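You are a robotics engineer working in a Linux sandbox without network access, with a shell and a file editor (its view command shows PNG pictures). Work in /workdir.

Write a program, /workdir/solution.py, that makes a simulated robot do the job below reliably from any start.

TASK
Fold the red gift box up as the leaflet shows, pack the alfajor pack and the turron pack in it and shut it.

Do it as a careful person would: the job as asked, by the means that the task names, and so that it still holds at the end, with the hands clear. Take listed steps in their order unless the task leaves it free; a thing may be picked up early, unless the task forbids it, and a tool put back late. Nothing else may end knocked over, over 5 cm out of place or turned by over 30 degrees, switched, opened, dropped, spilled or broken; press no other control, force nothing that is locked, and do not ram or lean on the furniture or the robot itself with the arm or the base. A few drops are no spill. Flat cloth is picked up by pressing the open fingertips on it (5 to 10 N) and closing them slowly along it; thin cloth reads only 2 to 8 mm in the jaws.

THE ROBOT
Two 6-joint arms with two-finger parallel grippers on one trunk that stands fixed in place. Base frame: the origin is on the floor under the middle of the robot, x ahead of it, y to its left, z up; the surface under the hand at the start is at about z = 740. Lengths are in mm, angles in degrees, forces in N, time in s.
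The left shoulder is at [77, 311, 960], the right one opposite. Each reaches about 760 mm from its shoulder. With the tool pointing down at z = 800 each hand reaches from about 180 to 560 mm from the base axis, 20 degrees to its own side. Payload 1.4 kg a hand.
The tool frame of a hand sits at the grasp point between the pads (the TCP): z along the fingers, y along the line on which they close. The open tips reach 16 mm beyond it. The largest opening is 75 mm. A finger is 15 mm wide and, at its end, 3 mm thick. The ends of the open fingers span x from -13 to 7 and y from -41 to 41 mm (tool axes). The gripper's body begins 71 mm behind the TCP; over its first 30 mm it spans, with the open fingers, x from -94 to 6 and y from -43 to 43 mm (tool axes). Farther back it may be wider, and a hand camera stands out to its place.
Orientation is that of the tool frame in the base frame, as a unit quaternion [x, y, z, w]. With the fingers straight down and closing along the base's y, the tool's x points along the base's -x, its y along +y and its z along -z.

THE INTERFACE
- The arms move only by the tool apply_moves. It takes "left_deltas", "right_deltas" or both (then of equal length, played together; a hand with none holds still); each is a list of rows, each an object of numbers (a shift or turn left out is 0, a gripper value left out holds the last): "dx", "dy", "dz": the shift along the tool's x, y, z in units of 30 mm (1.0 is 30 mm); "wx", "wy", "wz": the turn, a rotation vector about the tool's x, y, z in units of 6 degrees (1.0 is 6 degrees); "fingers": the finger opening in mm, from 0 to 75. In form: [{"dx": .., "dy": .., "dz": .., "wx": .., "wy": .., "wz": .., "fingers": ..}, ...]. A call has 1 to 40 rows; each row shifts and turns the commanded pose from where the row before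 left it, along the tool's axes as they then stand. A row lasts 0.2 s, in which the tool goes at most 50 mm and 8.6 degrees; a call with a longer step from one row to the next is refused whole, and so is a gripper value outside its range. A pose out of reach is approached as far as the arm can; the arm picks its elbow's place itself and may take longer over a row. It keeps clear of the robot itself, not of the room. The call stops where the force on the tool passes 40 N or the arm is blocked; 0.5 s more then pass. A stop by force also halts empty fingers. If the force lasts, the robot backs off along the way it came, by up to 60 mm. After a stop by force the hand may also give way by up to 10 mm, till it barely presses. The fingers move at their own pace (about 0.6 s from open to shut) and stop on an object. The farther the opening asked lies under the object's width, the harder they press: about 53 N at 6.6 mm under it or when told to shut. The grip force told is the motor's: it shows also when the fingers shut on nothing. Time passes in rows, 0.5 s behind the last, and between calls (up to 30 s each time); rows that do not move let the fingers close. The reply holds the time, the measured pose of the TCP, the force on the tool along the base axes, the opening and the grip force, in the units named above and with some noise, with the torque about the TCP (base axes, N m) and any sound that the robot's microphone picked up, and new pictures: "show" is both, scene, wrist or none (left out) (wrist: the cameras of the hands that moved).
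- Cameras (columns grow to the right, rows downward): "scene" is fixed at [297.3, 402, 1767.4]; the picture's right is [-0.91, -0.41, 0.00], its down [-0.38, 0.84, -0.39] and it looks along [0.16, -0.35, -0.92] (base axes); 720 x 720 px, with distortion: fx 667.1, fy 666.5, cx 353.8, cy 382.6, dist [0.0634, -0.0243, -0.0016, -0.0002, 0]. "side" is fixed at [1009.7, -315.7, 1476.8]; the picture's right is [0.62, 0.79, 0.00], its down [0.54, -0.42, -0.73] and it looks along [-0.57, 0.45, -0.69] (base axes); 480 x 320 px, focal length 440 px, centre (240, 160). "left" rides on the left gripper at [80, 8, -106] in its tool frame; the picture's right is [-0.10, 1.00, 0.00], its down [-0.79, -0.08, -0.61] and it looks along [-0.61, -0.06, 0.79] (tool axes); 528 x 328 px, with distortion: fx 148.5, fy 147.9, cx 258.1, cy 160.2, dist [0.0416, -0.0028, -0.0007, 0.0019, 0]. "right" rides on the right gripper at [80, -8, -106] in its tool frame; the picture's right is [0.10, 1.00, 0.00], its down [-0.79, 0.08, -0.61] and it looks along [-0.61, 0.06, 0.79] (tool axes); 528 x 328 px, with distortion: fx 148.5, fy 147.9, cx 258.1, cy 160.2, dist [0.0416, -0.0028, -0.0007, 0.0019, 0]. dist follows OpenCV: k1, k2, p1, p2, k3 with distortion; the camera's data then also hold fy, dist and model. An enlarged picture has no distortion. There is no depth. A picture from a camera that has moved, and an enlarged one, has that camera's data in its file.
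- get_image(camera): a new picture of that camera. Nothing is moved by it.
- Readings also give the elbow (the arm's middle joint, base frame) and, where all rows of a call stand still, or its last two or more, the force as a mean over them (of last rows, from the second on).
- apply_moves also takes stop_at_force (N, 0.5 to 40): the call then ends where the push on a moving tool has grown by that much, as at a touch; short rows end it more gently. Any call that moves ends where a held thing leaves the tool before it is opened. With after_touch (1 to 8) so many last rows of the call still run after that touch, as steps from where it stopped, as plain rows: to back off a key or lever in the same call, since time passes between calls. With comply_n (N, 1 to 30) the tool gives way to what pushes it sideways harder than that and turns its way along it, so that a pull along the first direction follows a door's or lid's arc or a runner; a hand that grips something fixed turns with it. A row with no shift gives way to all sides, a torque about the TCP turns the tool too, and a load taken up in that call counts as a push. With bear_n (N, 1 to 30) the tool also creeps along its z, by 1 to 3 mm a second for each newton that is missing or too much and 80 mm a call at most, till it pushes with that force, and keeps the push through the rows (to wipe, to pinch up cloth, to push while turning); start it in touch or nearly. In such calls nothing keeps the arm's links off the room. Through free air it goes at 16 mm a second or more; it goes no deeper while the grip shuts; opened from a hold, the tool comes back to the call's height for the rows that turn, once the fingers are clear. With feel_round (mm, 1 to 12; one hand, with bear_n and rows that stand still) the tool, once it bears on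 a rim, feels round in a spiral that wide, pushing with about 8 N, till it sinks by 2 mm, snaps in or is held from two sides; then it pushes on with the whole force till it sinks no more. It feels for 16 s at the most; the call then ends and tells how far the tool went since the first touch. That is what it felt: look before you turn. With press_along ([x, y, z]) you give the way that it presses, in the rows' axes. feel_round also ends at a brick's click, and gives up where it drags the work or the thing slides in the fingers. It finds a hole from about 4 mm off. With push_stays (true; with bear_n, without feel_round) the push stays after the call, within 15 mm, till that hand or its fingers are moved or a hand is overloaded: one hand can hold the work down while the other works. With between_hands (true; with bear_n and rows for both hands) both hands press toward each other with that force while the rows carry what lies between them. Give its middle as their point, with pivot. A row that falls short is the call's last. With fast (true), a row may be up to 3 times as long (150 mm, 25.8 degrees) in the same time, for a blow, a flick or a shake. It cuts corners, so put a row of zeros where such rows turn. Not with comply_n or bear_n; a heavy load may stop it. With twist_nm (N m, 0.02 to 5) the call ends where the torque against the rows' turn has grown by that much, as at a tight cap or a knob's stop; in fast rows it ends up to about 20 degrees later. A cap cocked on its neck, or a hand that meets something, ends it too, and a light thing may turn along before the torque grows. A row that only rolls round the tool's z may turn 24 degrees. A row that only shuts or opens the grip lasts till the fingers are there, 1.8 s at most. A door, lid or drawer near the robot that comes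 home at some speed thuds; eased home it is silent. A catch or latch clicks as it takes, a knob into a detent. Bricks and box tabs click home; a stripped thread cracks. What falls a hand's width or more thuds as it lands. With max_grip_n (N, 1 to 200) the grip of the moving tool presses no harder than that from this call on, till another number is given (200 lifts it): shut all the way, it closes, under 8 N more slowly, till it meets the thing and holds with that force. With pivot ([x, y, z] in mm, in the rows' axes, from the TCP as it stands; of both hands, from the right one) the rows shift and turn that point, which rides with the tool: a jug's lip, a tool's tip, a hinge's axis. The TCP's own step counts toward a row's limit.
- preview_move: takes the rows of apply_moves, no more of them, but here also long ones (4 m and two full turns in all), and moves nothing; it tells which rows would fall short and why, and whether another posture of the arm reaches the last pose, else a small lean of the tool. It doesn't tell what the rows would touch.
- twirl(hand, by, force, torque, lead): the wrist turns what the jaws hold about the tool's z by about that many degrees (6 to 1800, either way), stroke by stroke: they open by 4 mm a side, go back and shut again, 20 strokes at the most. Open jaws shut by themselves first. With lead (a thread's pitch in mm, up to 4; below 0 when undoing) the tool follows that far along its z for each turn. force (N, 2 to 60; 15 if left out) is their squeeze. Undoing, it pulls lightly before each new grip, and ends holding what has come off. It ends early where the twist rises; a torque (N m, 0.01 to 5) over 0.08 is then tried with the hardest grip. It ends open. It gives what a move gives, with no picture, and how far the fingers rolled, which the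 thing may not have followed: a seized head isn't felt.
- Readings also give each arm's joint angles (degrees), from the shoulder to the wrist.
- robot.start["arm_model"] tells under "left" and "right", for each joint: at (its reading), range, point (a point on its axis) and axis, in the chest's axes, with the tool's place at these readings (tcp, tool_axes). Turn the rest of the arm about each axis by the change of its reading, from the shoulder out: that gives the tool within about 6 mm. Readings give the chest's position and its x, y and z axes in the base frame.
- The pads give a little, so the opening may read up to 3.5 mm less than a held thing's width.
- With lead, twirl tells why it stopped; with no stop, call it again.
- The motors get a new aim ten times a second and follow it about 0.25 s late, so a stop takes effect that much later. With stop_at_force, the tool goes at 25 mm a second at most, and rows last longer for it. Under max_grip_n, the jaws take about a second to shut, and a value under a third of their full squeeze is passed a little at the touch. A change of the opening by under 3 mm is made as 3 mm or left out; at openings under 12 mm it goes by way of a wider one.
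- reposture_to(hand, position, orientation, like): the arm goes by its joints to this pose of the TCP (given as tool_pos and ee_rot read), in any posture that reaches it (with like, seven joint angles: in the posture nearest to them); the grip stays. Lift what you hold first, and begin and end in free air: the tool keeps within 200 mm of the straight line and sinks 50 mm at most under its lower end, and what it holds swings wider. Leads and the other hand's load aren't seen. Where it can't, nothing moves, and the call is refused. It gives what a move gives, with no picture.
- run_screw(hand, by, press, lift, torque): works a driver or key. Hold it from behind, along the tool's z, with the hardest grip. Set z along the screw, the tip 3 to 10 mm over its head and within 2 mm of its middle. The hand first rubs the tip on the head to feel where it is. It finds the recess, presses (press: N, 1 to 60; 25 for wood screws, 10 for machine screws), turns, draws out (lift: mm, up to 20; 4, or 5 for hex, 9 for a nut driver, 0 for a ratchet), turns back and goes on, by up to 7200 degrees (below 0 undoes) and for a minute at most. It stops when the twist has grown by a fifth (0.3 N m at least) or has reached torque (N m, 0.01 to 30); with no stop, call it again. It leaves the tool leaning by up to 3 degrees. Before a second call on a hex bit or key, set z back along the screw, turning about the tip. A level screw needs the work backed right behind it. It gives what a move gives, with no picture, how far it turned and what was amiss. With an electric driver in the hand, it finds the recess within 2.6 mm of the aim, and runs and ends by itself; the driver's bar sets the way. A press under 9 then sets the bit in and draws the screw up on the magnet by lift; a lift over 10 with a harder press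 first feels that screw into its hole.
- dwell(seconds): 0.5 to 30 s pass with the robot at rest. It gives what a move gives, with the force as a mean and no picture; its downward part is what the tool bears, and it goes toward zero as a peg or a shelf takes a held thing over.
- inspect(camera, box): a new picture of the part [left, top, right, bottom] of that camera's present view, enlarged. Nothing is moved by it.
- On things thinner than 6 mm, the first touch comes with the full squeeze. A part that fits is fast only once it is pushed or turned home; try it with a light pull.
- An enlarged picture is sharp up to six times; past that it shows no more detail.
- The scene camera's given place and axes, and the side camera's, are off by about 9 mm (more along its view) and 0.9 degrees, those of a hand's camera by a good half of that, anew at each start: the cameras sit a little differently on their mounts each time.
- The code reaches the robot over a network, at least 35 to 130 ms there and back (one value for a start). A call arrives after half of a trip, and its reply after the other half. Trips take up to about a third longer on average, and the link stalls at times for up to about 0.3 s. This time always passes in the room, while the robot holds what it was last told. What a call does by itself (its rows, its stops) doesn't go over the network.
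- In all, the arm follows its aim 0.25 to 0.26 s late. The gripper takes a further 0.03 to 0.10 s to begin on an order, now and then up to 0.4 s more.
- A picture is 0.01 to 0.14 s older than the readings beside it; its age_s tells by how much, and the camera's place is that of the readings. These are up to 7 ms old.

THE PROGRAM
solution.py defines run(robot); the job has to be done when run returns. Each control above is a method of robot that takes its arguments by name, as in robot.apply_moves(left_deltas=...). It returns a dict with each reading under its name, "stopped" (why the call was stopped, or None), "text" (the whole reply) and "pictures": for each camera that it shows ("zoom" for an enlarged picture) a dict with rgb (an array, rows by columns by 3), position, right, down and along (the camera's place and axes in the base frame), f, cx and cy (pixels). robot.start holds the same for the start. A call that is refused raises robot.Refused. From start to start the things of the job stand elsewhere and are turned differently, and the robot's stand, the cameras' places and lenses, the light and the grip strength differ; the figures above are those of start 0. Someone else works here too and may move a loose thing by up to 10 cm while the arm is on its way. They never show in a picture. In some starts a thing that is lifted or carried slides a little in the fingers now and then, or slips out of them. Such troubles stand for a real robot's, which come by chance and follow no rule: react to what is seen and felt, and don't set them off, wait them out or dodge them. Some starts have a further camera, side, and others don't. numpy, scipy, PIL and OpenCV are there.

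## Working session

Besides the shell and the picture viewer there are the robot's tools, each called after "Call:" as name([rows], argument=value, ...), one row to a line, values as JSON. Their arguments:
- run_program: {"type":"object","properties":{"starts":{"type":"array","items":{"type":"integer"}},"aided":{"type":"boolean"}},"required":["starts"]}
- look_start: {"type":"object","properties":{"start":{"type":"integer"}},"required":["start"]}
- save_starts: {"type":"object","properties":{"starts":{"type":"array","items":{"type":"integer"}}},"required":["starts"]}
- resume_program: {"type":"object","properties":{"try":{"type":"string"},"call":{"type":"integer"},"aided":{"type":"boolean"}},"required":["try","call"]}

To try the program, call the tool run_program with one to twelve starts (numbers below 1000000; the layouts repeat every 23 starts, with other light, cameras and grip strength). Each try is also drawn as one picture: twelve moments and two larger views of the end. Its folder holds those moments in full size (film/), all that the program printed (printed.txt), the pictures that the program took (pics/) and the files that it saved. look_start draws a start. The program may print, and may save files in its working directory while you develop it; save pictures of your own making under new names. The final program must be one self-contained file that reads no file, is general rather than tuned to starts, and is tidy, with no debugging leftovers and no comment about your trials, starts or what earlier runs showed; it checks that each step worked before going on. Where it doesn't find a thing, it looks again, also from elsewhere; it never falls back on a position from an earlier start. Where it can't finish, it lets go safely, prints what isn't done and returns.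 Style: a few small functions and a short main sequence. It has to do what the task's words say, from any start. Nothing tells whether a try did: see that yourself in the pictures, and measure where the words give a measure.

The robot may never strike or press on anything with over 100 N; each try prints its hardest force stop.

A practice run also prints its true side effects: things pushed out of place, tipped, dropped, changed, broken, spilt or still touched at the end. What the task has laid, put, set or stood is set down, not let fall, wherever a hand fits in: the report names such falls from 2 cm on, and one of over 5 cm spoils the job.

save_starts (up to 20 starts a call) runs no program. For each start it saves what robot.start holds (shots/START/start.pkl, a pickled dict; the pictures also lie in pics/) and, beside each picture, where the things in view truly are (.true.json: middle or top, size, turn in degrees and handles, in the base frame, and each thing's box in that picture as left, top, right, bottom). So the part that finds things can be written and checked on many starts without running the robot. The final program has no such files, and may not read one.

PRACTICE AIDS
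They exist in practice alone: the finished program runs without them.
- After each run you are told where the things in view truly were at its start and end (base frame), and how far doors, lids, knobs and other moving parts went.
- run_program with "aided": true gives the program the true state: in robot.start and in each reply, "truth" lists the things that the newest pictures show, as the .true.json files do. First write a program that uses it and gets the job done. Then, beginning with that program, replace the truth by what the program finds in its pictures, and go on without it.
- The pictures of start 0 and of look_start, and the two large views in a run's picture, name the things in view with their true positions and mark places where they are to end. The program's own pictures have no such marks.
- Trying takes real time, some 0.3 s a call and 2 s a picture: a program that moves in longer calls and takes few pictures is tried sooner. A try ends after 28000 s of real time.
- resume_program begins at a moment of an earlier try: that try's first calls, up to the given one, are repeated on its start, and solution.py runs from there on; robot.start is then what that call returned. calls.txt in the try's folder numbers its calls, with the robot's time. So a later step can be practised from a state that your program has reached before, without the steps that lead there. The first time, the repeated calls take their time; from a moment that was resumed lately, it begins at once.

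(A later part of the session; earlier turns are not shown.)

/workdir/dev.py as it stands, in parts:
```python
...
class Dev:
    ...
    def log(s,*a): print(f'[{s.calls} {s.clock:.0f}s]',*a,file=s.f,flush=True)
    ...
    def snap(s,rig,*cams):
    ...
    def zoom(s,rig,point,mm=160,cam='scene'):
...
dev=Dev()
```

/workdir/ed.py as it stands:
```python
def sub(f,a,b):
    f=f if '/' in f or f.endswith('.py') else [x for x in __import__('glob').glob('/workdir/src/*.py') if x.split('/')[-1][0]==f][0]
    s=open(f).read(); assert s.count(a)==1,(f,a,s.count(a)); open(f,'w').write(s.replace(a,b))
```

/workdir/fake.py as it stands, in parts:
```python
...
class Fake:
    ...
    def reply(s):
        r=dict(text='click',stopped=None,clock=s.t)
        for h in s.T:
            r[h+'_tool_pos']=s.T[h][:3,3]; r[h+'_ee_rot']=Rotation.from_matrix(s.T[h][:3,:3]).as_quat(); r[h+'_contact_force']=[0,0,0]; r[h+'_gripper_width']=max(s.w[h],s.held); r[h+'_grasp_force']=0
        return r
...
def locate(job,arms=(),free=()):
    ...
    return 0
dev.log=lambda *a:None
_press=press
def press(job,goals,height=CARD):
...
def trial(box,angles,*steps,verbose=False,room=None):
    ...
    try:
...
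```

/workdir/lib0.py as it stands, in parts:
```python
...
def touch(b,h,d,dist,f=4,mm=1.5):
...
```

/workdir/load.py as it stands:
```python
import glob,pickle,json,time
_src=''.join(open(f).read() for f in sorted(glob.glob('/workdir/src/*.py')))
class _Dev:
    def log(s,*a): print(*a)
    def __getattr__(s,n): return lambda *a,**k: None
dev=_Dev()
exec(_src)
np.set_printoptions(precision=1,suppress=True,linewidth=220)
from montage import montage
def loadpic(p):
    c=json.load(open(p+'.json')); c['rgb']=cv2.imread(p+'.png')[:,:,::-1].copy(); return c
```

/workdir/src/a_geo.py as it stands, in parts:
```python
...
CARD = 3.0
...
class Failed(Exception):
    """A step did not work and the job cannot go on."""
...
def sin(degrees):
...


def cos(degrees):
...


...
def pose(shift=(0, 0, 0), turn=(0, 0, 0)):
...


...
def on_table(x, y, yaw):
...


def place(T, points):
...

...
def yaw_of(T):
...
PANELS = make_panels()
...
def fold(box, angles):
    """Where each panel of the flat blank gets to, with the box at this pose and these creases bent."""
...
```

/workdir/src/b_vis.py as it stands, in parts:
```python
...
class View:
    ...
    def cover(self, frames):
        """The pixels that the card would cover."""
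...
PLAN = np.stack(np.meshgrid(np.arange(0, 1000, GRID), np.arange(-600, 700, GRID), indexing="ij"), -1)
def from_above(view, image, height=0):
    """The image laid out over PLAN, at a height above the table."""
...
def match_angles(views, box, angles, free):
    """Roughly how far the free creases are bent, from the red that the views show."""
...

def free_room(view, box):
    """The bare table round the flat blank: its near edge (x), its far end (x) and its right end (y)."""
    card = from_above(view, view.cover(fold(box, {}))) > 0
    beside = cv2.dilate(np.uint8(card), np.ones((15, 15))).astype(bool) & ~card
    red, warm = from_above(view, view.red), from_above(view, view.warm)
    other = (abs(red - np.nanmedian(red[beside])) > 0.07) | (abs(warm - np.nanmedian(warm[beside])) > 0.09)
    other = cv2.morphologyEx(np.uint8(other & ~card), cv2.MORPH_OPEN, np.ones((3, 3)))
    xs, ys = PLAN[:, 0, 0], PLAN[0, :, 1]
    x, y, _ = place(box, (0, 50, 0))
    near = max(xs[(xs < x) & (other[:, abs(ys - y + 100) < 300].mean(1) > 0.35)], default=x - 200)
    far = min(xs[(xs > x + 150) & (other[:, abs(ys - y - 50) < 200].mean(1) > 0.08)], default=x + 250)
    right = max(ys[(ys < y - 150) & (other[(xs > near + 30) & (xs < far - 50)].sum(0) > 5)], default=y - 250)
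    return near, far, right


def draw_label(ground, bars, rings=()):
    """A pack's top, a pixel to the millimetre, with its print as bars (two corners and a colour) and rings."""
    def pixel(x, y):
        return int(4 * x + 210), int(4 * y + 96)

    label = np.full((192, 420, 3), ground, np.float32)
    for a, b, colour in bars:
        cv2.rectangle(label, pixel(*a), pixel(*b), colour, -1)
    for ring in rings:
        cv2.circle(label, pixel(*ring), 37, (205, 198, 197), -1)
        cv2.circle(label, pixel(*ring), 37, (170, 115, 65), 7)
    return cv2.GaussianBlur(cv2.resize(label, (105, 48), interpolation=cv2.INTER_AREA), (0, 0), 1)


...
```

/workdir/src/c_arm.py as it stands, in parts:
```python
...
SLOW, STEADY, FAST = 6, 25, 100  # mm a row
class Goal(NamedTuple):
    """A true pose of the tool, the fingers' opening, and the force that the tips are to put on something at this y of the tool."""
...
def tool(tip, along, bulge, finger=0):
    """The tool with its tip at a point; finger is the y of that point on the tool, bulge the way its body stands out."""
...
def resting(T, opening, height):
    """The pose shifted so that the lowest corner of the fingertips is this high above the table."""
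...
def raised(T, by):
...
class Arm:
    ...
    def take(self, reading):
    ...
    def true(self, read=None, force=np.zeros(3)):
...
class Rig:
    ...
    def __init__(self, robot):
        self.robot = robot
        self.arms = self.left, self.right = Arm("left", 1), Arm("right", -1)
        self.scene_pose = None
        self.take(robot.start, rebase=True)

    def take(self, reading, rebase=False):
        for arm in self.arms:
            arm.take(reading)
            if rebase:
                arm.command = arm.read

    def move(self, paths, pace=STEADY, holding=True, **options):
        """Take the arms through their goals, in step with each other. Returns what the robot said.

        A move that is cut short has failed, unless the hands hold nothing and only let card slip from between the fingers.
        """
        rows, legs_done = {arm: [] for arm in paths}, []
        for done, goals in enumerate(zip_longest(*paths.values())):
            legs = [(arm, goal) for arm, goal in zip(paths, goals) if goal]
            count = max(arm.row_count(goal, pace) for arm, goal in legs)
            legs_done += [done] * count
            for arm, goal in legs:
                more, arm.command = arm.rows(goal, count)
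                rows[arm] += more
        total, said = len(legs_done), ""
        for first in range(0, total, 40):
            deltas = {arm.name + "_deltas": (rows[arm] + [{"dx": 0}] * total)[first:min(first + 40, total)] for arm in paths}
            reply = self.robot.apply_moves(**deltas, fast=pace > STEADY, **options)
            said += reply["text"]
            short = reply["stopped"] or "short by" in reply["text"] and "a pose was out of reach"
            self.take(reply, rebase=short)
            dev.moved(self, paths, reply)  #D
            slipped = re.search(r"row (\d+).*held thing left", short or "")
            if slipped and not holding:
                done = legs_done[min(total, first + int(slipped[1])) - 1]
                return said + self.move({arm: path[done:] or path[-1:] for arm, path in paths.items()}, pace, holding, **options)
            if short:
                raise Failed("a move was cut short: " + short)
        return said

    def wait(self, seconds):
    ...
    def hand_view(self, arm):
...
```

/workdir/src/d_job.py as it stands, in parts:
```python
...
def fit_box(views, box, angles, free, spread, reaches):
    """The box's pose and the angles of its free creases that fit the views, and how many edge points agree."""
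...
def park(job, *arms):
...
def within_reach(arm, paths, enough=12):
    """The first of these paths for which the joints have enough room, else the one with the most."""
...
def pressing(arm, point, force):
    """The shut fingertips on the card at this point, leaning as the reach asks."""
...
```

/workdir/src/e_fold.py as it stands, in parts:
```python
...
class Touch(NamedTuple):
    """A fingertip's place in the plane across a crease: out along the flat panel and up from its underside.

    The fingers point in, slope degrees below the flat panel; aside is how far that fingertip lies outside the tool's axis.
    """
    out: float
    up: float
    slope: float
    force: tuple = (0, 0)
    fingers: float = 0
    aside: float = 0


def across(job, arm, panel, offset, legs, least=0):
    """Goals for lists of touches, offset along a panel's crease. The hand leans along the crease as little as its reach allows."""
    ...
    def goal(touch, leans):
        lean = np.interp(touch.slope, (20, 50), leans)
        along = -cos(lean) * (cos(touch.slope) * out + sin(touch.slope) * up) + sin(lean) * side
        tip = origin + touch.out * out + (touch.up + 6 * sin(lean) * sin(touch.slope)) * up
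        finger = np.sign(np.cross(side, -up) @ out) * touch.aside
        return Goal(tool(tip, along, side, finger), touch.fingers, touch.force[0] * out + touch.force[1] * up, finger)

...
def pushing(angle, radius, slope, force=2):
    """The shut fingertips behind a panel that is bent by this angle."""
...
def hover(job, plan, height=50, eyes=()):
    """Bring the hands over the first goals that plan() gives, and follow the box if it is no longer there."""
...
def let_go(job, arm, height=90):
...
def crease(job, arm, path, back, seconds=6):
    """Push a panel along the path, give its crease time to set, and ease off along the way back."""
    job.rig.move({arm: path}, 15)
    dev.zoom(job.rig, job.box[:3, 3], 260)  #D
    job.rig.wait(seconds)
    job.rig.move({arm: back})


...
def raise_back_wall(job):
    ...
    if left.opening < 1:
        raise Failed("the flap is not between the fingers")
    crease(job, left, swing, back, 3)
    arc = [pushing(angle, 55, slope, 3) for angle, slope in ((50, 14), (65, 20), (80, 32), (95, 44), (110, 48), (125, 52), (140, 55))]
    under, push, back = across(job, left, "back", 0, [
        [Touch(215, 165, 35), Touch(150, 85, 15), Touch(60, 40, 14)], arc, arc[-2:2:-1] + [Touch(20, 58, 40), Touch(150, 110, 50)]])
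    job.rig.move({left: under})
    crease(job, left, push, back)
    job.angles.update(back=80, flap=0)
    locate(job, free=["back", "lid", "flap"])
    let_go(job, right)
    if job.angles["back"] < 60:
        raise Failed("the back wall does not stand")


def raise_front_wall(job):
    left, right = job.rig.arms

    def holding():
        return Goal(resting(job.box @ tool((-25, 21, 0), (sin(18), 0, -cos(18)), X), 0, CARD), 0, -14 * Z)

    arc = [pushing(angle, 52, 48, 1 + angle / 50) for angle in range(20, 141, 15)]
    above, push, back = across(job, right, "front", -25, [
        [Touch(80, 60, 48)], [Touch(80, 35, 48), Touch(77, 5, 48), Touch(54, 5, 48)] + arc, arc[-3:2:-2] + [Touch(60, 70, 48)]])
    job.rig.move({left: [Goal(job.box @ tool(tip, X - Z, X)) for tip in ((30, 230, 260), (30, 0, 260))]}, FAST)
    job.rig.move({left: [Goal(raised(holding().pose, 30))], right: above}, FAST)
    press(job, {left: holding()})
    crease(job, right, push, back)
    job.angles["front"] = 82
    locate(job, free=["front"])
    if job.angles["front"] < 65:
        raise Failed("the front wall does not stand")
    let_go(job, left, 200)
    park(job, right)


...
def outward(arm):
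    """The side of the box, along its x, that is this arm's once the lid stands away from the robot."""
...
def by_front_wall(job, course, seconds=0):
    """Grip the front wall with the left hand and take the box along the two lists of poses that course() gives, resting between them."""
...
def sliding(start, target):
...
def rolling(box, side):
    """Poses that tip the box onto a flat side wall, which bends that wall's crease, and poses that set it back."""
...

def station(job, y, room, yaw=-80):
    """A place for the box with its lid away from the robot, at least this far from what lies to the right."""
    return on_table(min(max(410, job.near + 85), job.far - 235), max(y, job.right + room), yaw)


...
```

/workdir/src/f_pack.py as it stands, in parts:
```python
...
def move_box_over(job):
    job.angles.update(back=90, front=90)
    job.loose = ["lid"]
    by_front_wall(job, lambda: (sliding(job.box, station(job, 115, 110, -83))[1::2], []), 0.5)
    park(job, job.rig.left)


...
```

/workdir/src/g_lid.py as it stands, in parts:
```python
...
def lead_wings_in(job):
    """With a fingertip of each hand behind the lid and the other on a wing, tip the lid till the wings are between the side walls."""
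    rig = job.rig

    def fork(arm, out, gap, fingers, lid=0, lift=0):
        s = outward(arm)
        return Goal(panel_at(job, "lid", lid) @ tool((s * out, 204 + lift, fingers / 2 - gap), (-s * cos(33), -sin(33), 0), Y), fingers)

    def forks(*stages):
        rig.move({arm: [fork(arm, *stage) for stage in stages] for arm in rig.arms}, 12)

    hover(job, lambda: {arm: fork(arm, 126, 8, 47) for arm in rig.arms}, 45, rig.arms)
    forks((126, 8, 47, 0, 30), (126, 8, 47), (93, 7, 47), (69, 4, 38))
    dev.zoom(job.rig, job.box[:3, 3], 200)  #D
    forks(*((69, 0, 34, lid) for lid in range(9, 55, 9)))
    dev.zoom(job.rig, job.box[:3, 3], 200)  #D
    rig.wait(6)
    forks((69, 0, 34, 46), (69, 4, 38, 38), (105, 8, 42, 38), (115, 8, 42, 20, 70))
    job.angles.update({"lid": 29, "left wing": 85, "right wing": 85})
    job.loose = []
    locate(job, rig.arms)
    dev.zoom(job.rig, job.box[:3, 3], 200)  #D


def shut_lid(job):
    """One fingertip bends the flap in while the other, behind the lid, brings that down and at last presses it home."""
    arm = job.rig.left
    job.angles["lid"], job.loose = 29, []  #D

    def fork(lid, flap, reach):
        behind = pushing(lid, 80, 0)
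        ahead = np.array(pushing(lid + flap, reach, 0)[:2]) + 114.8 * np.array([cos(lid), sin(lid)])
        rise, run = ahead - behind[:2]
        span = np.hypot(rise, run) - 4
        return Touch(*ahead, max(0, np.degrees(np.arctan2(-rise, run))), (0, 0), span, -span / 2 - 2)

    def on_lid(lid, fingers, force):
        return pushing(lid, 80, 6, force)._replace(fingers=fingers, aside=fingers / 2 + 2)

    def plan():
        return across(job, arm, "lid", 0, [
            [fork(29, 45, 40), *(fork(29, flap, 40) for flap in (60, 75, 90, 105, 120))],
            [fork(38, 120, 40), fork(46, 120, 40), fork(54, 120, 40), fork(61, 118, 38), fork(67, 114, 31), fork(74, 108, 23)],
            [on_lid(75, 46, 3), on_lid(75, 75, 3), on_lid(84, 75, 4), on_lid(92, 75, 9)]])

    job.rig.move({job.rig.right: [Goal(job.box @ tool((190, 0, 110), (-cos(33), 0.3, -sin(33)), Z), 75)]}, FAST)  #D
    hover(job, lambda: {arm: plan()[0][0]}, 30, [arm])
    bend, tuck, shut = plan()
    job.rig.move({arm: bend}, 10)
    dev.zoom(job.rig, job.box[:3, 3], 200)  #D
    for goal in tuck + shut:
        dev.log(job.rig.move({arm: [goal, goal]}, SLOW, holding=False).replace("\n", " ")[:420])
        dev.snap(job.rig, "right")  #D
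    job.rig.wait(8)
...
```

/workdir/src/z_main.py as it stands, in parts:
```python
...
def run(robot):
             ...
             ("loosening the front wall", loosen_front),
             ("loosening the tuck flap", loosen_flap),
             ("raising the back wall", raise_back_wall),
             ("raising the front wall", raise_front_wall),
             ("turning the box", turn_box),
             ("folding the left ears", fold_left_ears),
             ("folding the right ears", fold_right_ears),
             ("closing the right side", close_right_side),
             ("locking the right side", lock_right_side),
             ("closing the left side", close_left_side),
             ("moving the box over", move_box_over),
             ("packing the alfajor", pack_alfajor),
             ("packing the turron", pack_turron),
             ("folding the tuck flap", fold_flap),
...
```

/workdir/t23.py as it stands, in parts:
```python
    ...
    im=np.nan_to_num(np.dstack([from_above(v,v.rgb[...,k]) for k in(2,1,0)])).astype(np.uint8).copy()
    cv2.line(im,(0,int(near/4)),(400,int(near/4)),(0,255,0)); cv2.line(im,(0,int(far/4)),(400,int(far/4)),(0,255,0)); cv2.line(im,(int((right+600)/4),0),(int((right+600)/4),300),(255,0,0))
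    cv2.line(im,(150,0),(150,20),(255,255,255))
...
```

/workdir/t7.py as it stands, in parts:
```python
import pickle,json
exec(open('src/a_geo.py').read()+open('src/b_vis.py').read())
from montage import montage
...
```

View /workdir/v/m.png

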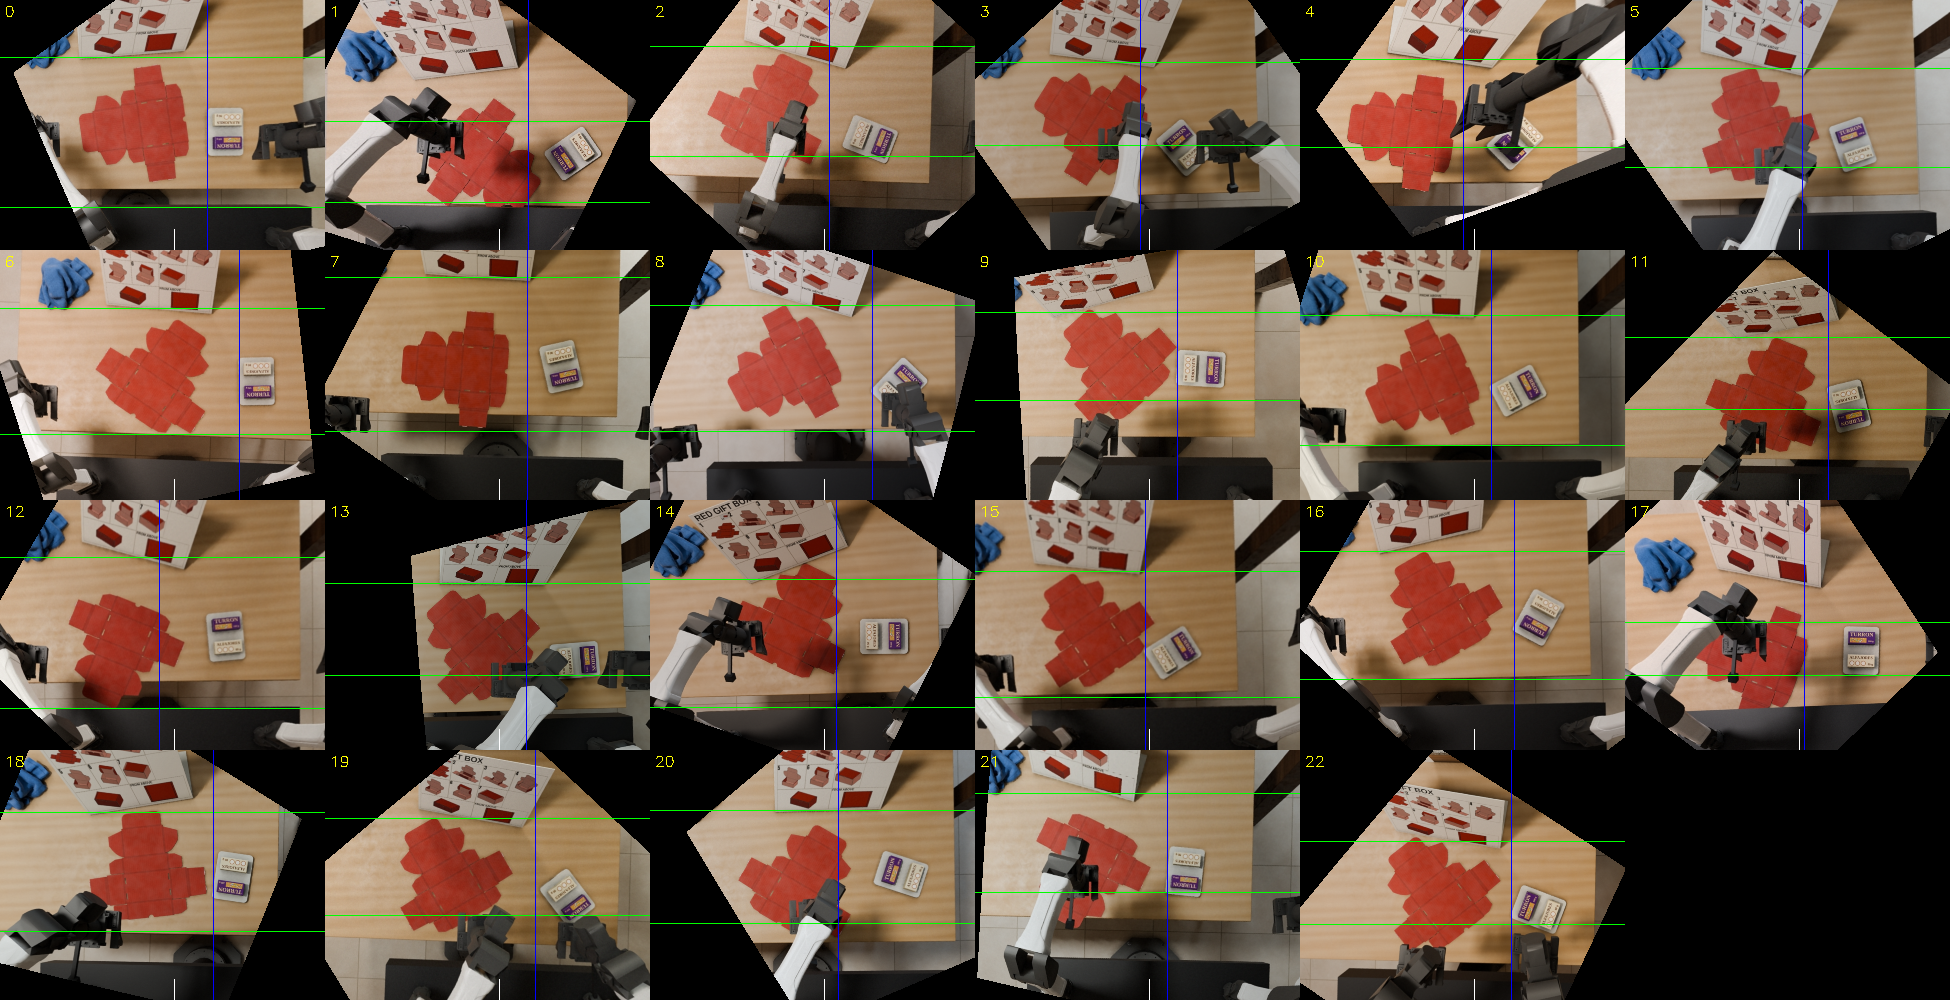

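```bash
cd /workdir; python3 - <<'E'
s=open('src/b_vis.py').read()
a=s.index('def free_room'); b=s.index('def draw_label')
s=s[:a]+'''def sharp_edges(view, box):
    """Where on PLAN the picture changes sharply, leaving out the flat blank."""
    card = cv2.dilate(np.uint8(from_above(view, view.cover(fold(box, {}))) > 0), np.ones((5, 5)))
    shades = [np.log(from_above(view, view.rgb[..., colour]) + 15) for colour in (0, 2)]
    return (sum(np.hypot(*np.gradient(shade)) for shade in shades) > 0.13) & (card == 0)


def free_room(view, box):
    """The bare table round the flat blank: its near edge (x), its far end (x) and its right end (y)."""
    edges, xs, ys = sharp_edges(view, box), PLAN[:, 0, 0], PLAN[0, :, 1]
    x, y, _ = place(box, (0, 50, 0))
    lines = cv2.morphologyEx(cv2.dilate(np.uint8(edges), np.ones((2, 1))), cv2.MORPH_OPEN, np.ones((1, 16)))
    near = max(xs[(xs < 350) & (cv2.dilate(lines, np.ones((5, 1)))[:, abs(ys) < 380].sum(1) > 75)], default=x - 150)
    far = min(xs[(xs > near + 400) & (edges[:, abs(ys - 170) < 220].sum(1) > 8)], default=near + 450)
    right = max(ys[(ys < y - 130) & (edges[(xs > near + 20) & (xs < far - 40)].sum(0) > 5)], default=y - 250)
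    return near, far, right


'''+s[b:]
open('src/b_vis.py','w').write(s)
s=open('t23.py').read()
s=s.replace("    cv2.line(im,(0,int(near","    im[sharp_edges(v,box)]=(0,255,255); print(n,near,far,right,end=' | ')\n    cv2.line(im,(0,int(near",1)
open('t23.py','w').write(s)
E
python3 t23.py
```

```text
0 260.0 760.0 -128.0 | 1 192.0 596.0 -176.0 | 2 296.0 740.0 16.0 | 3 236.0 724.0 48.0 | 4 284.0 720.0 68.0 | 5 224.0 688.0 36.0 | 6 272.0 752.0 -252.0 | 7 348.0 868.0 -152.0 | 8 296.0 756.0 -188.0 | 9 268.0 760.0 -104.0 | 10 236.0 724.0 -60.0 | 11 176.0 664.0 -80.0 | 12 292.0 712.0 -124.0 | 13 168.0 652.0 -56.0 | 14 240.0 672.0 -136.0 | 15 244.0 700.0 16.0 | 16 304.0 780.0 -152.0 | 17 188.0 592.0 -164.0 | 18 280.0 736.0 -152.0 | 19 236.0 696.0 64.0 | 20 244.0 744.0 -60.0 | 21 336.0 792.0 76.0 | 22 152.0 620.0 -144.0 | 
```

View /workdir/v/m.png

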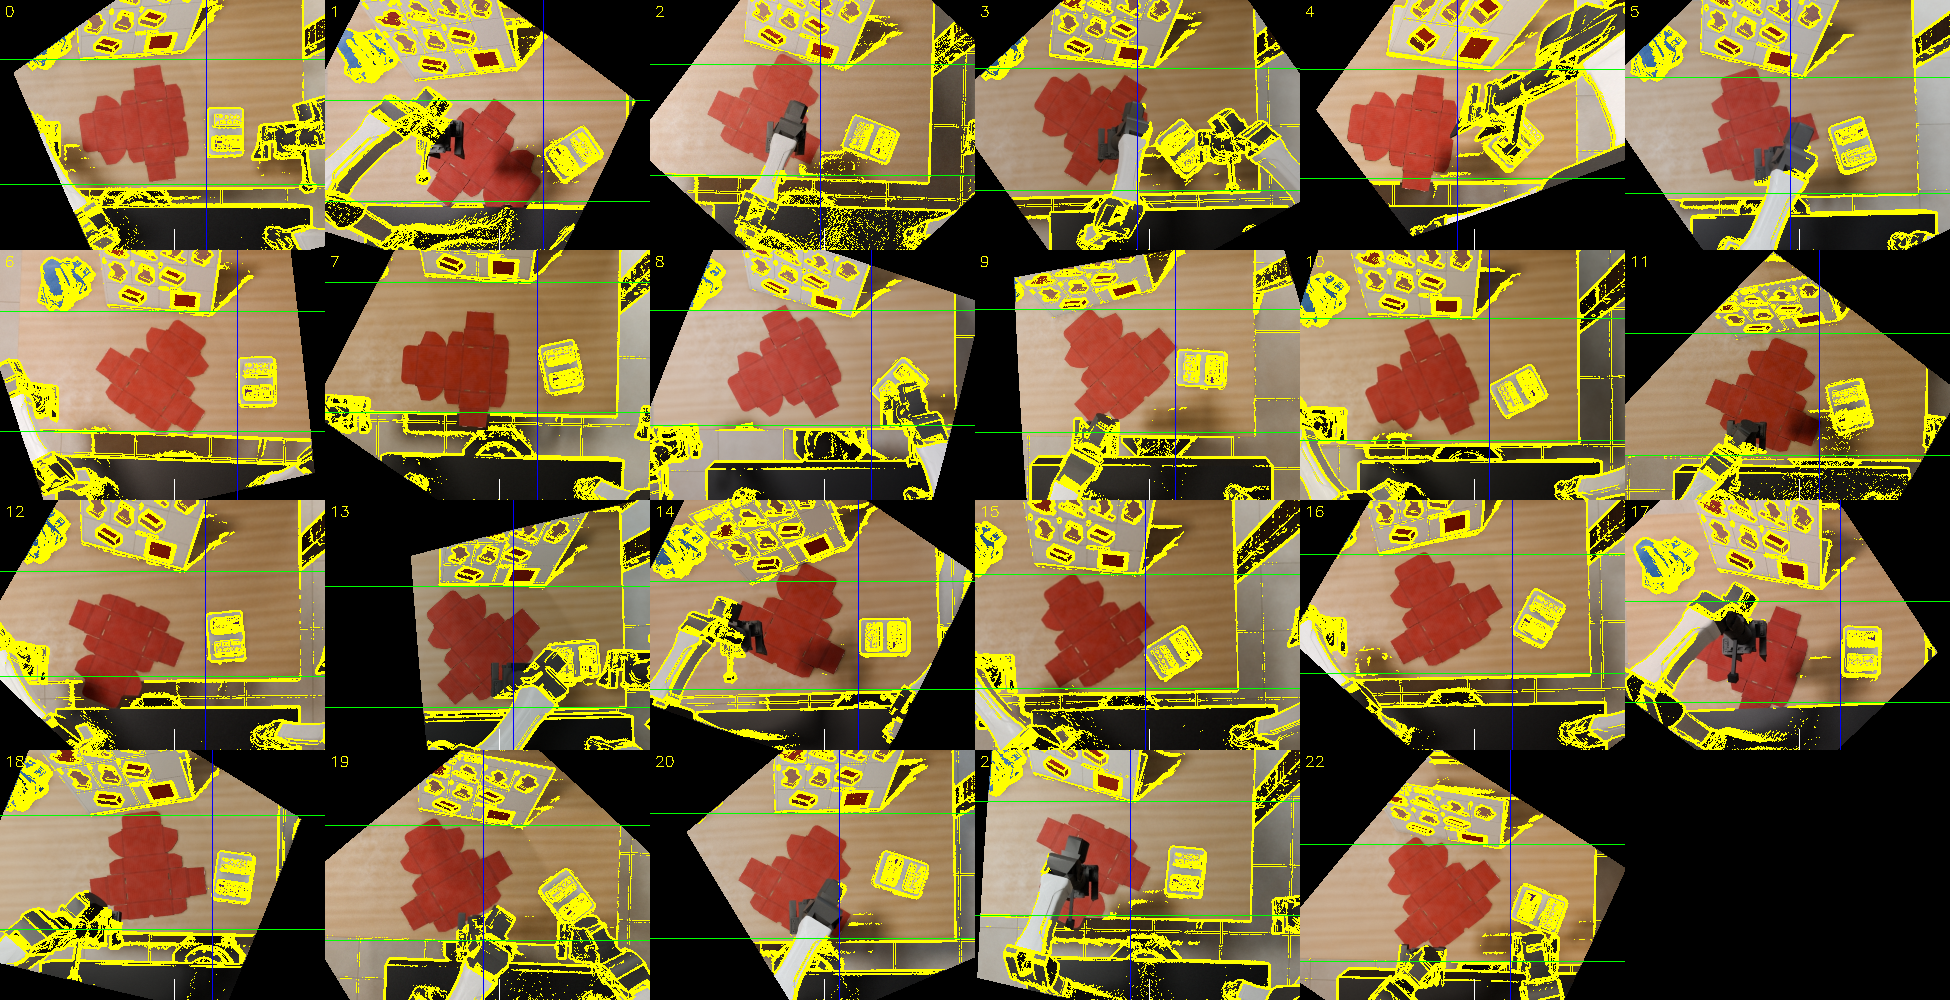

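```bash
cd /workdir; python3 - <<'E'
from ed import sub
s=open('src/b_vis.py').read()
a=s.index('def sharp_edges'); b=s.index('def draw_label')
s=s[:a]+'''def free_room(view, box):
    """The bare table round the flat blank: its near edge (x), its far end (x) and its right end (y)."""
    card = cv2.dilate(np.uint8(from_above(view, view.cover(fold(box, {}))) > 0), np.ones((5, 5)))
    shades = [np.log(from_above(view, view.rgb[..., colour]) + 15) for colour in (0, 2)]
    edges = np.uint8((sum(np.hypot(*np.gradient(shade)) for shade in shades) > 0.13) & (card == 0))
    lines = cv2.morphologyEx(cv2.dilate(edges, np.ones((2, 1))), cv2.MORPH_OPEN, np.ones((1, 16)))
    things = cv2.morphologyEx(cv2.morphologyEx(edges, cv2.MORPH_CLOSE, np.ones((5, 5))), cv2.MORPH_OPEN,
                              cv2.getStructuringElement(cv2.MORPH_ELLIPSE, (17, 17)))
    xs, ys = PLAN[:, 0, 0], PLAN[0, :, 1]
    x, y, _ = place(box, (0, 50, 0))
    near = max(xs[(xs < 350) & (cv2.dilate(lines, np.ones((5, 1)))[:, abs(ys) < 380].sum(1) > 75)], default=x - 150)
    far = min(xs[(xs > near + 400) & (edges[:, abs(ys - 170) < 220].sum(1) > 8)], default=near + 450)
    right = max(ys[(ys < y - 130) & things[(xs > near + 60) & (xs < far - 80)].any(0)], default=y - 250)
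    return near, far, right


'''+s[b:]
open('src/b_vis.py','w').write(s)
s=open('t23.py').read().replace("im[sharp_edges(v,box)]=(0,255,255); ","")
open('t23.py','w').write(s)

sub('c','''        self.scene_pose = None
''','''        self.scene_pose = None
        self.clicks = 0
''')
sub('c','''        for arm in self.arms:
            arm.take(reading)''','''        self.clicks += reading["text"].count("click")
        for arm in self.arms:
            arm.take(reading)''')
sub('c','''in step with each other. Returns what the robot said.''','''in step with each other.''')
sub('c','''        total, said = len(legs_done), ""
''','''        total = len(legs_done)
''')
sub('c','''            said += reply["text"]
''','')
sub('c','return said + self.move(','return self.move(')
sub('c','''        return said
''','')

s=open('src/e_fold.py').read()
a=s.index('def station(')
s=s[:a]+'''def station(job, y, room, turn):
    """A place for the box with its lid away from the robot and this much room to the right; turn is how much it faces the robot."""
    y = max(y, job.right + room)
    return on_table(min(max(410, job.near + 85), job.far - 200), y, -90 + turn * y)


def turn_box(job):
    def course():
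        target = station(job, 130, 245, TURN)
        aside = on_table(job.box[0, 3], target[1, 3], yaw_of(job.box))
        return sliding(job.box, aside)[1::3] + sliding(aside, target), []

    by_front_wall(job, course, 0.5)
    park(job, job.rig.left)


TURN = 0.1


def sweep(job, arm, wall):
    """Goals for a fingertip to push an ear round, low down so that its wall stays put, and goals to leave it."""
    s, ear = outward(arm), f"{arm.name} {wall} ear"

    def legs(slope, skew):
        def behind(angle, out=0, gap=3, force=1):
            frame = fold(job.box, {**job.angles, ear: angle})[ear]
            tip = place(frame, (s * (136 + out), PANELS[wall][2][1] * np.interp(angle, (70, 135), (95, 82)), -gap))
            down, aside = (np.interp(angle, (20, 90), ends) for ends in ((38, slope), (32, skew)))
            along = job.box[:3, :3] @ (-s * cos(down) * cos(aside), cos(down) * sin(aside), -sin(down))
            return Goal(tool(tip, along, Z), 0, force * frame[:3, 2])

        return ([behind(0, 30, 18, 0), behind(0, 1, 18, 0), behind(0, 1), *map(behind, np.linspace(12, 135, 10))],
                [behind(105), behind(75, 0, 12, 0), behind(60, 5, 50, 0)])

    return within_reach(arm, (legs(*way) for way in ([(38, 32)] if wall == "back" else product((45, 56, 65), (10, 20)))))


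def fold_ears(job, arm, helper):
    """Sweep both ears of the arm's side in, while the helper pins the other side wall to the table."""
    ears = [f"{arm.name} {wall} ear" for wall in ("front", "back")]

    def holding():
        return pressing(helper, place(job.box, (outward(helper) * 185, -10, 0)), -14 * Z)

    hover(job, lambda: {arm: sweep(job, arm, "front")[0][0], helper: holding()}, 30, [arm])
    press(job, {helper: holding()})
    for wall, ear in zip(("front", "back"), ears):
        crease(job, arm, *sweep(job, arm, wall), 4)
        job.angles[ear] = 77
    job.angles["front"] = 75
    let_go(job, helper, 60)
    job.rig.move({arm: [Goal(raised(sweep(job, arm, "front")[0][0].pose, 30))]})
    locate(job, [arm], ["back"] + ears)
    let_go(job, arm, 40)
    if min(job.angles[ear] for ear in ears) < 40:
        raise Failed("an ear is not folded in")
    job.angles.update(dict.fromkeys(ears, 77))


def fold_left_ears(job):
    fold_ears(job, job.rig.left, job.rig.right)


def fold_right_ears(job):
    fold_ears(job, job.rig.right, job.rig.left)
    park(job, job.rig.right)


def side_legs(job, arm):
    """Goals to get under a side wall, to push it up and begin to roll it, and to roll its inner wall down inside."""
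    def fork(top, roll, reach, force=0):
        """One fingertip behind the outer wall, the other on the inner wall; that and the narrow top are rolled over by these angles."""
        inward = 6.8 * sin(top) + reach * sin(roll) - 1.5 * cos(roll) + 3
        up = 66.6 + 6.8 * cos(top) + reach * cos(roll) + 1.5 * sin(roll)
        low = min(52, up - 0.5)
        span = np.hypot(inward, up - low)
        return Touch(3, low, np.degrees(np.arctan2(inward, up - low)), (0, -force), span, span / 2, np.interp(roll, (30, 90), (0, 32)))

    return across(job, arm, arm.name + " outer", -8, [
        [Touch(148, 40, 34), Touch(135, 32, 33), Touch(105, 24, 28), Touch(75, 22, 24)],
        [Touch(62, 24, 24), pushing(35, 62, 23), pushing(48, 62, 20), pushing(62, 60, 17), pushing(74, 56, 14), pushing(86, 52, 10, 1),
         Touch(3, 52, 10, (0, 0), 36, 18), *(fork(roll / 2, roll, 57 - roll / 4) for roll in range(15, 91, 15))],
        [fork(70, 90, 22, 2), fork(90, 100, 13, 4), fork(105, 118, 13, 5), fork(105, 138, 20, 4), fork(100, 152, 34, 3), fork(95, 156, 54, 3),
         fork(90, 180, 50)]], 48)


def lock_side(job, arm, roll_in):
    """Roll the inner wall in and squeeze it flat; then, with a light grip, press on its top with the palm till the tabs click."""
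    rig, clicks = job.rig, job.rig.clicks

    def astride(height, fingers=0, force=0):
        return Goal(job.box @ tool((outward(arm) * 89.8, 24, height), (0, sin(48), -cos(48)), Y), fingers, -force * Z)

    rig.move({arm: roll_in[:-1]}, SLOW, holding=False, max_grip_n=25)
    dev.snap(rig, "left")  #D
    for _ in range(2):
        if rig.clicks == clicks:
            rig.move({arm: [astride(20)] * 4}, SLOW, holding=False, max_grip_n=200)
            dev.snap(rig, "left")  #D
            rig.move({arm: [astride(20)] * 3}, SLOW, holding=False, max_grip_n=3)
        for force in range(0, 37, 3):
            if rig.clicks > clicks or arm.force[2] > 34:
                break
            rig.move({arm: [astride(15, 0, force)]}, SLOW, holding=False)
    rig.move({arm: [astride(20), astride(20, 30), astride(20, 30), astride(100, 30)]}, holding=False, max_grip_n=200)
    dev.snap(rig, "left")  #D
    if rig.clicks == clicks:
        raise Failed("the tabs did not click home")
    job.angles.update({f"{arm.name} {part}": 90 for part in ("outer", "top", "inner", "front ear", "back ear")}, back=89, front=89)


def draw_upright(job, *walls):
    """The left hand lays a finger's long edge on the top corner of each wall's left ear and draws it in; it keeps hold of the last."""
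    arm = job.rig.left

    def on_ear(wall, angle, lift=0, force=0):
        side = PANELS[wall][2][1]
        corner = -94, side * (43 + 60.7 * cos(angle) - 30.3 * sin(angle)), CARD / 2 + 60.7 * sin(angle) + 30.3 * cos(angle) + lift
        return Goal(job.box @ tool(corner, (cos(41), 0.1, -sin(41)), -Z) @ pose((40, 0, 39)), 20, -force * Z)

    above = [Goal(job.box @ tool((-115, -20, 170), (cos(45), 0, -sin(45)), bulge), 20) for bulge in (Z, -Z)]
    job.rig.move({arm: above + [on_ear("front", 80, 25)]}, FAST)
    for wall in walls:
        start = job.angles[wall]
        job.rig.move({arm: [Goal(raised(arm.true(), 12)), on_ear(wall, start, 14), on_ear(wall, start), on_ear(wall, start, 0, 10)]}, 12)
        job.rig.move({arm: [on_ear(wall, angle, 0, 10) for angle in np.linspace(start, 96, 7)]}, holding=False)
        dev.snap(job.rig, "left")  #D
        job.angles[wall] = 80
    return above[::-1]


def close_right_side(job):
    """The inner wall only clears the ears while the long walls stand upright, which the left hand sees to."""
    rig = job.rig
    left, right = rig.arms

    def holding(back=0):
        return Goal(resting(job.box @ tool((-20, 0, 0), (sin(36), 0, -cos(36)), X), 0, CARD) @ pose(-back * Z), 0, -14 * Z * (not back))

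    locate(job, [], job.loose)
    away = draw_upright(job, "back")
    let_go(job, left, 25)
    rig.move({left: away}, FAST)
    by_front_wall(job, lambda: rolling(job.box, 1), 3)
    job.angles["right outer"] = 29
    hover(job, lambda: {right: side_legs(job, right)[0][0], left: holding(80)}, 10, [right])
    under, over, roll_in = side_legs(job, right)
    rig.move({right: under})
    press(job, {left: holding()})
    rig.move({right: over}, 12, holding=False)
    dev.zoom(job.rig, job.box[:3, 3], 200)  #D
    rig.move({left: [Goal(raised(holding(back).pose, 6)) for back in (1, 90)]})
    away = draw_upright(job, "front", "back")
    lock_side(job, right, roll_in)
    job.loose = []
    let_go(job, left, 25)
    rig.move({left: away}, FAST)
    park(job, right)


def close_left_side(job):
    """The right hand holds the box by the side that is done."""
    rig = job.rig
    left, right = rig.arms

    def course():
        target = station(job, 60, 120, 0.16)
        over, back = rolling(target, -1)
        return sliding(job.box, target)[1::2] + over, back

    def on_wall(height, fingers, force=0):
        return Goal(job.box @ tool((89.8, -12, height), (0, sin(33), -cos(33)), Y), fingers, -force * Z)

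    by_front_wall(job, course, 3)
    job.angles.update({"left outer": 29, "left front ear": 85, "left back ear": 85})
    hover(job, lambda: {left: side_legs(job, left)[0][0], right: on_wall(80, 40)}, 10, rig.arms)
    under, over, roll_in = side_legs(job, left)
    rig.move({left: under, right: [on_wall(80, 40), on_wall(44, 40), on_wall(44, 0), on_wall(44, 0, 8)]})
    rig.move({left: over}, 12, holding=False)
    lock_side(job, left, roll_in)
    rig.move({right: [on_wall(44, 36), on_wall(130, 36)]})
    park(job, *rig.arms)
'''
open('src/e_fold.py','w').write(s)
sub('e','''    The fingers point in, slope degrees below the flat panel; aside is how far that fingertip lies outside the tool's axis.
''','''    The fingers point in, slope degrees below the flat panel; aside is how far that fingertip lies outside the tool's axis,
    and shift moves it along the crease.
''')
sub('e','''    aside: float = 0
''','''    aside: float = 0
    shift: float = 0
''')
sub('e','tip = origin + touch.out * out +','tip = origin + touch.shift * side + touch.out * out +')
sub('e','''    job.angles.update(back=80, flap=0)
''','''    job.angles.update(back=80, flap=0)
    job.loose = ["back"]
''')
sub('e','''    job.angles["front"] = 82
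    locate(job, free=["front"])
    if job.angles["front"] < 65:
        raise Failed("the front wall does not stand")
    let_go(job, left, 200)
''','''    job.angles["front"] = 79
    locate(job, free=["front"])
    if job.angles["front"] < 55:
        raise Failed("the front wall does not stand")
    job.angles["front"] = 79
    let_go(job, left, 200)
''')
sub('e','''    job.rig.move({arm: path}, 15)
''','''    job.rig.move({arm: path}, 15, holding=arm.opening > 1)
''')
sub('f','''    job.angles.update(back=90, front=90)
    job.loose = ["lid"]
''','''    job.loose = ["lid"]
''')
sub('f','station(job, 115, 110, -83)','station(job, 115, 110, 0.06)')
sub('z','''             ("locking the right side", lock_right_side),
''','')
s=open('src/g_lid.py').read()
a=s.index('    job.rig.move({job.rig.right: [Goal(job.box @ tool((190')
s=s[:a]+'''    side_look(job)
    hover(job, lambda: {arm: plan()[0][0]}, 30, [arm])
    bend, tuck, shut = plan()
    job.rig.move({arm: bend}, 10, holding=False)
    dev.snap(job.rig, "right")  #D
    job.rig.move({arm: tuck}, 4, holding=False)
    dev.snap(job.rig, "right")  #D
    job.rig.move({arm: shut}, SLOW, holding=False)
    job.rig.wait(6)
    job.rig.move({arm: [Goal(raised(shut[-1].pose, by)) for by in (6, 60)]})
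    job.angles.update(lid=90, flap=90)
    park(job, arm)
    side_look(job)
    park(job, job.rig.right)
    dev.zoom(job.rig, job.box[:3, 3], 200)  #D
    if min(job.angles["lid"], job.angles["flap"]) < 82:
        raise Failed("the lid is not shut")
'''
s=s.replace('''    job.angles["lid"], job.loose = 29, []  #D
''','')
s=s.replace('''def shut_lid(job):''','''def side_look(job):
    """Measure the lid and its flap, which the right hand's camera sees in profile."""
    arm = job.rig.right
    locate(job)
    job.rig.move({arm: [Goal(job.box @ tool((190, 0, 110), (-cos(33), 0.3, -sin(33)), Z), 75)]}, FAST)
    views, free = [job.rig.hand_view(arm)], ["lid", "flap"]
    _, job.angles, points = fit_box(views, job.box, match_angles(views, job.box, job.angles, free), free, 2, (5, 3, 2))
    dev.log("  side look", points, {k: round(job.angles[k]) for k in free})  #D


def shut_lid(job):''')
s=s.replace('''    def fork(lid, flap, reach):''','''    def fork(lid, flap, reach, force=0):''').replace('''run))), (0, 0), span''','''run))), (-force * sin(lid), force * cos(lid)), span''')
s=s.replace('''[fork(38, 120, 40), fork(46, 120, 40), fork(54, 120, 40), fork(61, 118, 38), fork(67, 114, 31), fork(74, 108, 23)]''','''[fork(35, 118, 40, 3), fork(43, 118, 40, 3), fork(52, 118, 40, 2), fork(60, 118, 38, 1), fork(67, 114, 31, 1), fork(74, 108, 23, 1)]''')
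s=s.replace('''    job.loose = []
    locate(job, rig.arms)
    dev.zoom(job.rig, job.box[:3, 3], 200)  #D
''','''    job.loose = []
    dev.zoom(job.rig, job.box[:3, 3], 200)  #D
''').replace('for arm in rig.arms}, 12)','for arm in rig.arms}, 12, holding=False)')
open('src/g_lid.py','w').write(s)
s=open('fake.py').read()
s=s.replace("r=dict(text='click',","r=dict(text='click' if s.low() else '',").replace("    held=2\n","    held=2\n    def low(s): return any(place(T,(1,0,16))[2]<757 for T in s.T.values())\n")
s=s.replace("dev.log=lambda","def side_look(job): job.rig.move({job.rig.right: [Goal(job.box @ tool((190, 0, 110), (-cos(33), 0.3, -sin(33)), Z), 75)]}, FAST)\ndev.log=lambda")
open('fake.py','w').write(s)
E
python3 t23.py; echo
cat > t24.py <<'E'
exec(open('fake.py').read())
import sys
A={'back':77,'front':79}
for y,yaw in eval(sys.argv[1]):
    print('yaw',yaw,end=' ')
    trial(on_table(410,y,yaw),A,*eval(sys.argv[2]),verbose=int(sys.argv[3]),room=(300,700,y-245))
E
python3 t24.py "[(130,-77)]" "fold_left_ears,fold_right_ears,close_right_side,close_left_side" 1; python3 t24.py "[(y,w) for y in(130,200,270) for w in(-80,-70,-60,-50)]" "fold_left_ears,fold_right_ears" 0
```

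```text
0 260.0 760.0 -128.0 | 1 192.0 596.0 -180.0 | 2 296.0 740.0 -100.0 | 3 236.0 724.0 -24.0 | 4 284.0 720.0 60.0 | 5 224.0 688.0 -120.0 | 6 272.0 752.0 -252.0 | 7 348.0 868.0 -152.0 | 8 296.0 756.0 -216.0 | 9 268.0 760.0 -224.0 | 10 236.0 724.0 -96.0 | 11 176.0 664.0 -112.0 | 12 292.0 712.0 -124.0 | 13 168.0 652.0 -228.0 | 14 240.0 672.0 -136.0 | 15 244.0 700.0 -16.0 | 16 304.0 780.0 -152.0 | 17 188.0 592.0 -164.0 | 18 280.0 736.0 -148.0 | 19 236.0 696.0 -220.0 | 20 244.0 744.0 -192.0 | 21 336.0 792.0 -64.0 | 22 152.0 620.0 -144.0 | 
yaw -77     1 fold_left_ears/fold_ears/hover:lr [  7 208 133 469  99  59]
    2 fold_ears/press/press:r [  7 208 148 469  99  59]
    3 fold_ears/press/press:r [  7 208 148 469  99  59]
    4 fold_left_ears/fold_ears/crease:l [  2 208 148 341  99  29]
    6 fold_left_ears/fold_ears/crease:l [ 24 274 217 342  99  28] l.LBear l.Lwing
    9 fold_left_ears/fold_ears:l [  7 206 146 442  99  40]
    10 fold_left_ears/fold_ears/let_go:l [  7 206 146 470  99  60]
    16 fold_right_ears/fold_ears/crease:r [ 49 389 258 341  99  29] r.RBear r.Rwing
    22 close_right_side/draw_upright:l [  4 259 252 841  99  73]
    23 close_right_side/draw_upright:l [  4 259 292 847  99  38] l.LBear
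    24 close_right_side/draw_upright:l [  5 259 300 865  99  30] l.LBear l.LFear
    25 close_right_side/let_go:l [  5 259 300 860  99  33] l.LBear l.LFear
    28 close_right_side/by_front_wall:l [ 12 259 242 767  99  49] l.front
    29 close_right_side/by_front_wall/crease:l [ 12 259 246 471  99  49] l.front
    30 close_right_side/by_front_wall/crease:l [  9 216 198 471  99  49] l.front
    32 close_right_side:r [ 27 379 300 491  99   9] r.Rinner
    35 close_right_side:r [ 20 360 268 251  41   9] r.Rinner r.Router r.Rtop
    37 close_right_side/draw_upright:l [  4 327 253 328  84  64]
    38 close_right_side/draw_upright:l [  4 315 275 351  82  40] l.LFear
    39 close_right_side/draw_upright:l [  4 315 275 352  99  30] l.LFear
    40 close_right_side/draw_upright:l [  5 338 275 354  84  34] l.LBear l.LFear
    41 close_right_side/draw_upright:l [  5 350 275 356  95  30] l.LBear l.LFear
    42 close_right_side/lock_side:r [  5 348 268 296  87  26] r.RBear r.RFear
    43 close_right_side/lock_side:r [  5 349 270 298  89  26] r.RBear r.RFear
    44 close_right_side/let_go:l [  5 350 275 302  99  33] l.LBear l.LFear
    48 close_left_side/by_front_wall:l [ 12 259 297 621  99 116] l.front
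    49 close_left_side/by_front_wall/crease:l [ 12 259 272 563  99  54] l.front
    50 close_left_side/by_front_wall/crease:l [ 12 259 258 542  99  54] l.front
    51 close_left_side/hover:lr [ 15 278 191 474  99  48] l.Lwing
    52 close_left_side:lr [ 23 289 191 431  99   9] l.Linner r.RFear r.Rinner r.Router r.Rtop
    53 close_left_side:l [ 15 294 218 236  96   9] l.Linner l.Louter l.Ltop
    55 close_left_side/lock_side:l [ 36 315 237 180  84  27] l.LBear l.LFear
[410. 130.] -115 room,wristx,gripx,wristgap,gripgap,bodyz [  2 206 133 178  35   9] at [ 4  9  1 56 36 32] t=156
yaw -80 [410. 130.] -115 room,wristx,gripx,wristgap,gripgap,bodyz [  6 218 145 339  99  28] at [ 4  9  1  4  1 14] t=59
yaw -70 FAILED fold_left_ears the left hand cannot reach [264. 264. 814.]Traceback (most recent call last):
  File "/workdir/t24.py", line 6, in <module>
    trial(on_table(410,y,yaw),A,*eval(sys.argv[2]),verbose=int(sys.argv[3]),room=(300,700,y-245))
    ~~~~~^^^^^^^^^^^^^^^^^^^^^^^^^^^^^^^^^^^^^^^^^^^^^^^^^^^^^^^^^^^^^^^^^^^^^^^^^^^^^^^^^^^^^^^^
  File "<string>", line 83, in trial
  File "<string>", line 77, in report
    return umr_minimum(a, axis, None, out, keepdims, initial, where)
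ValueError: zero-size array to reduction operation minimum which has no identity
```

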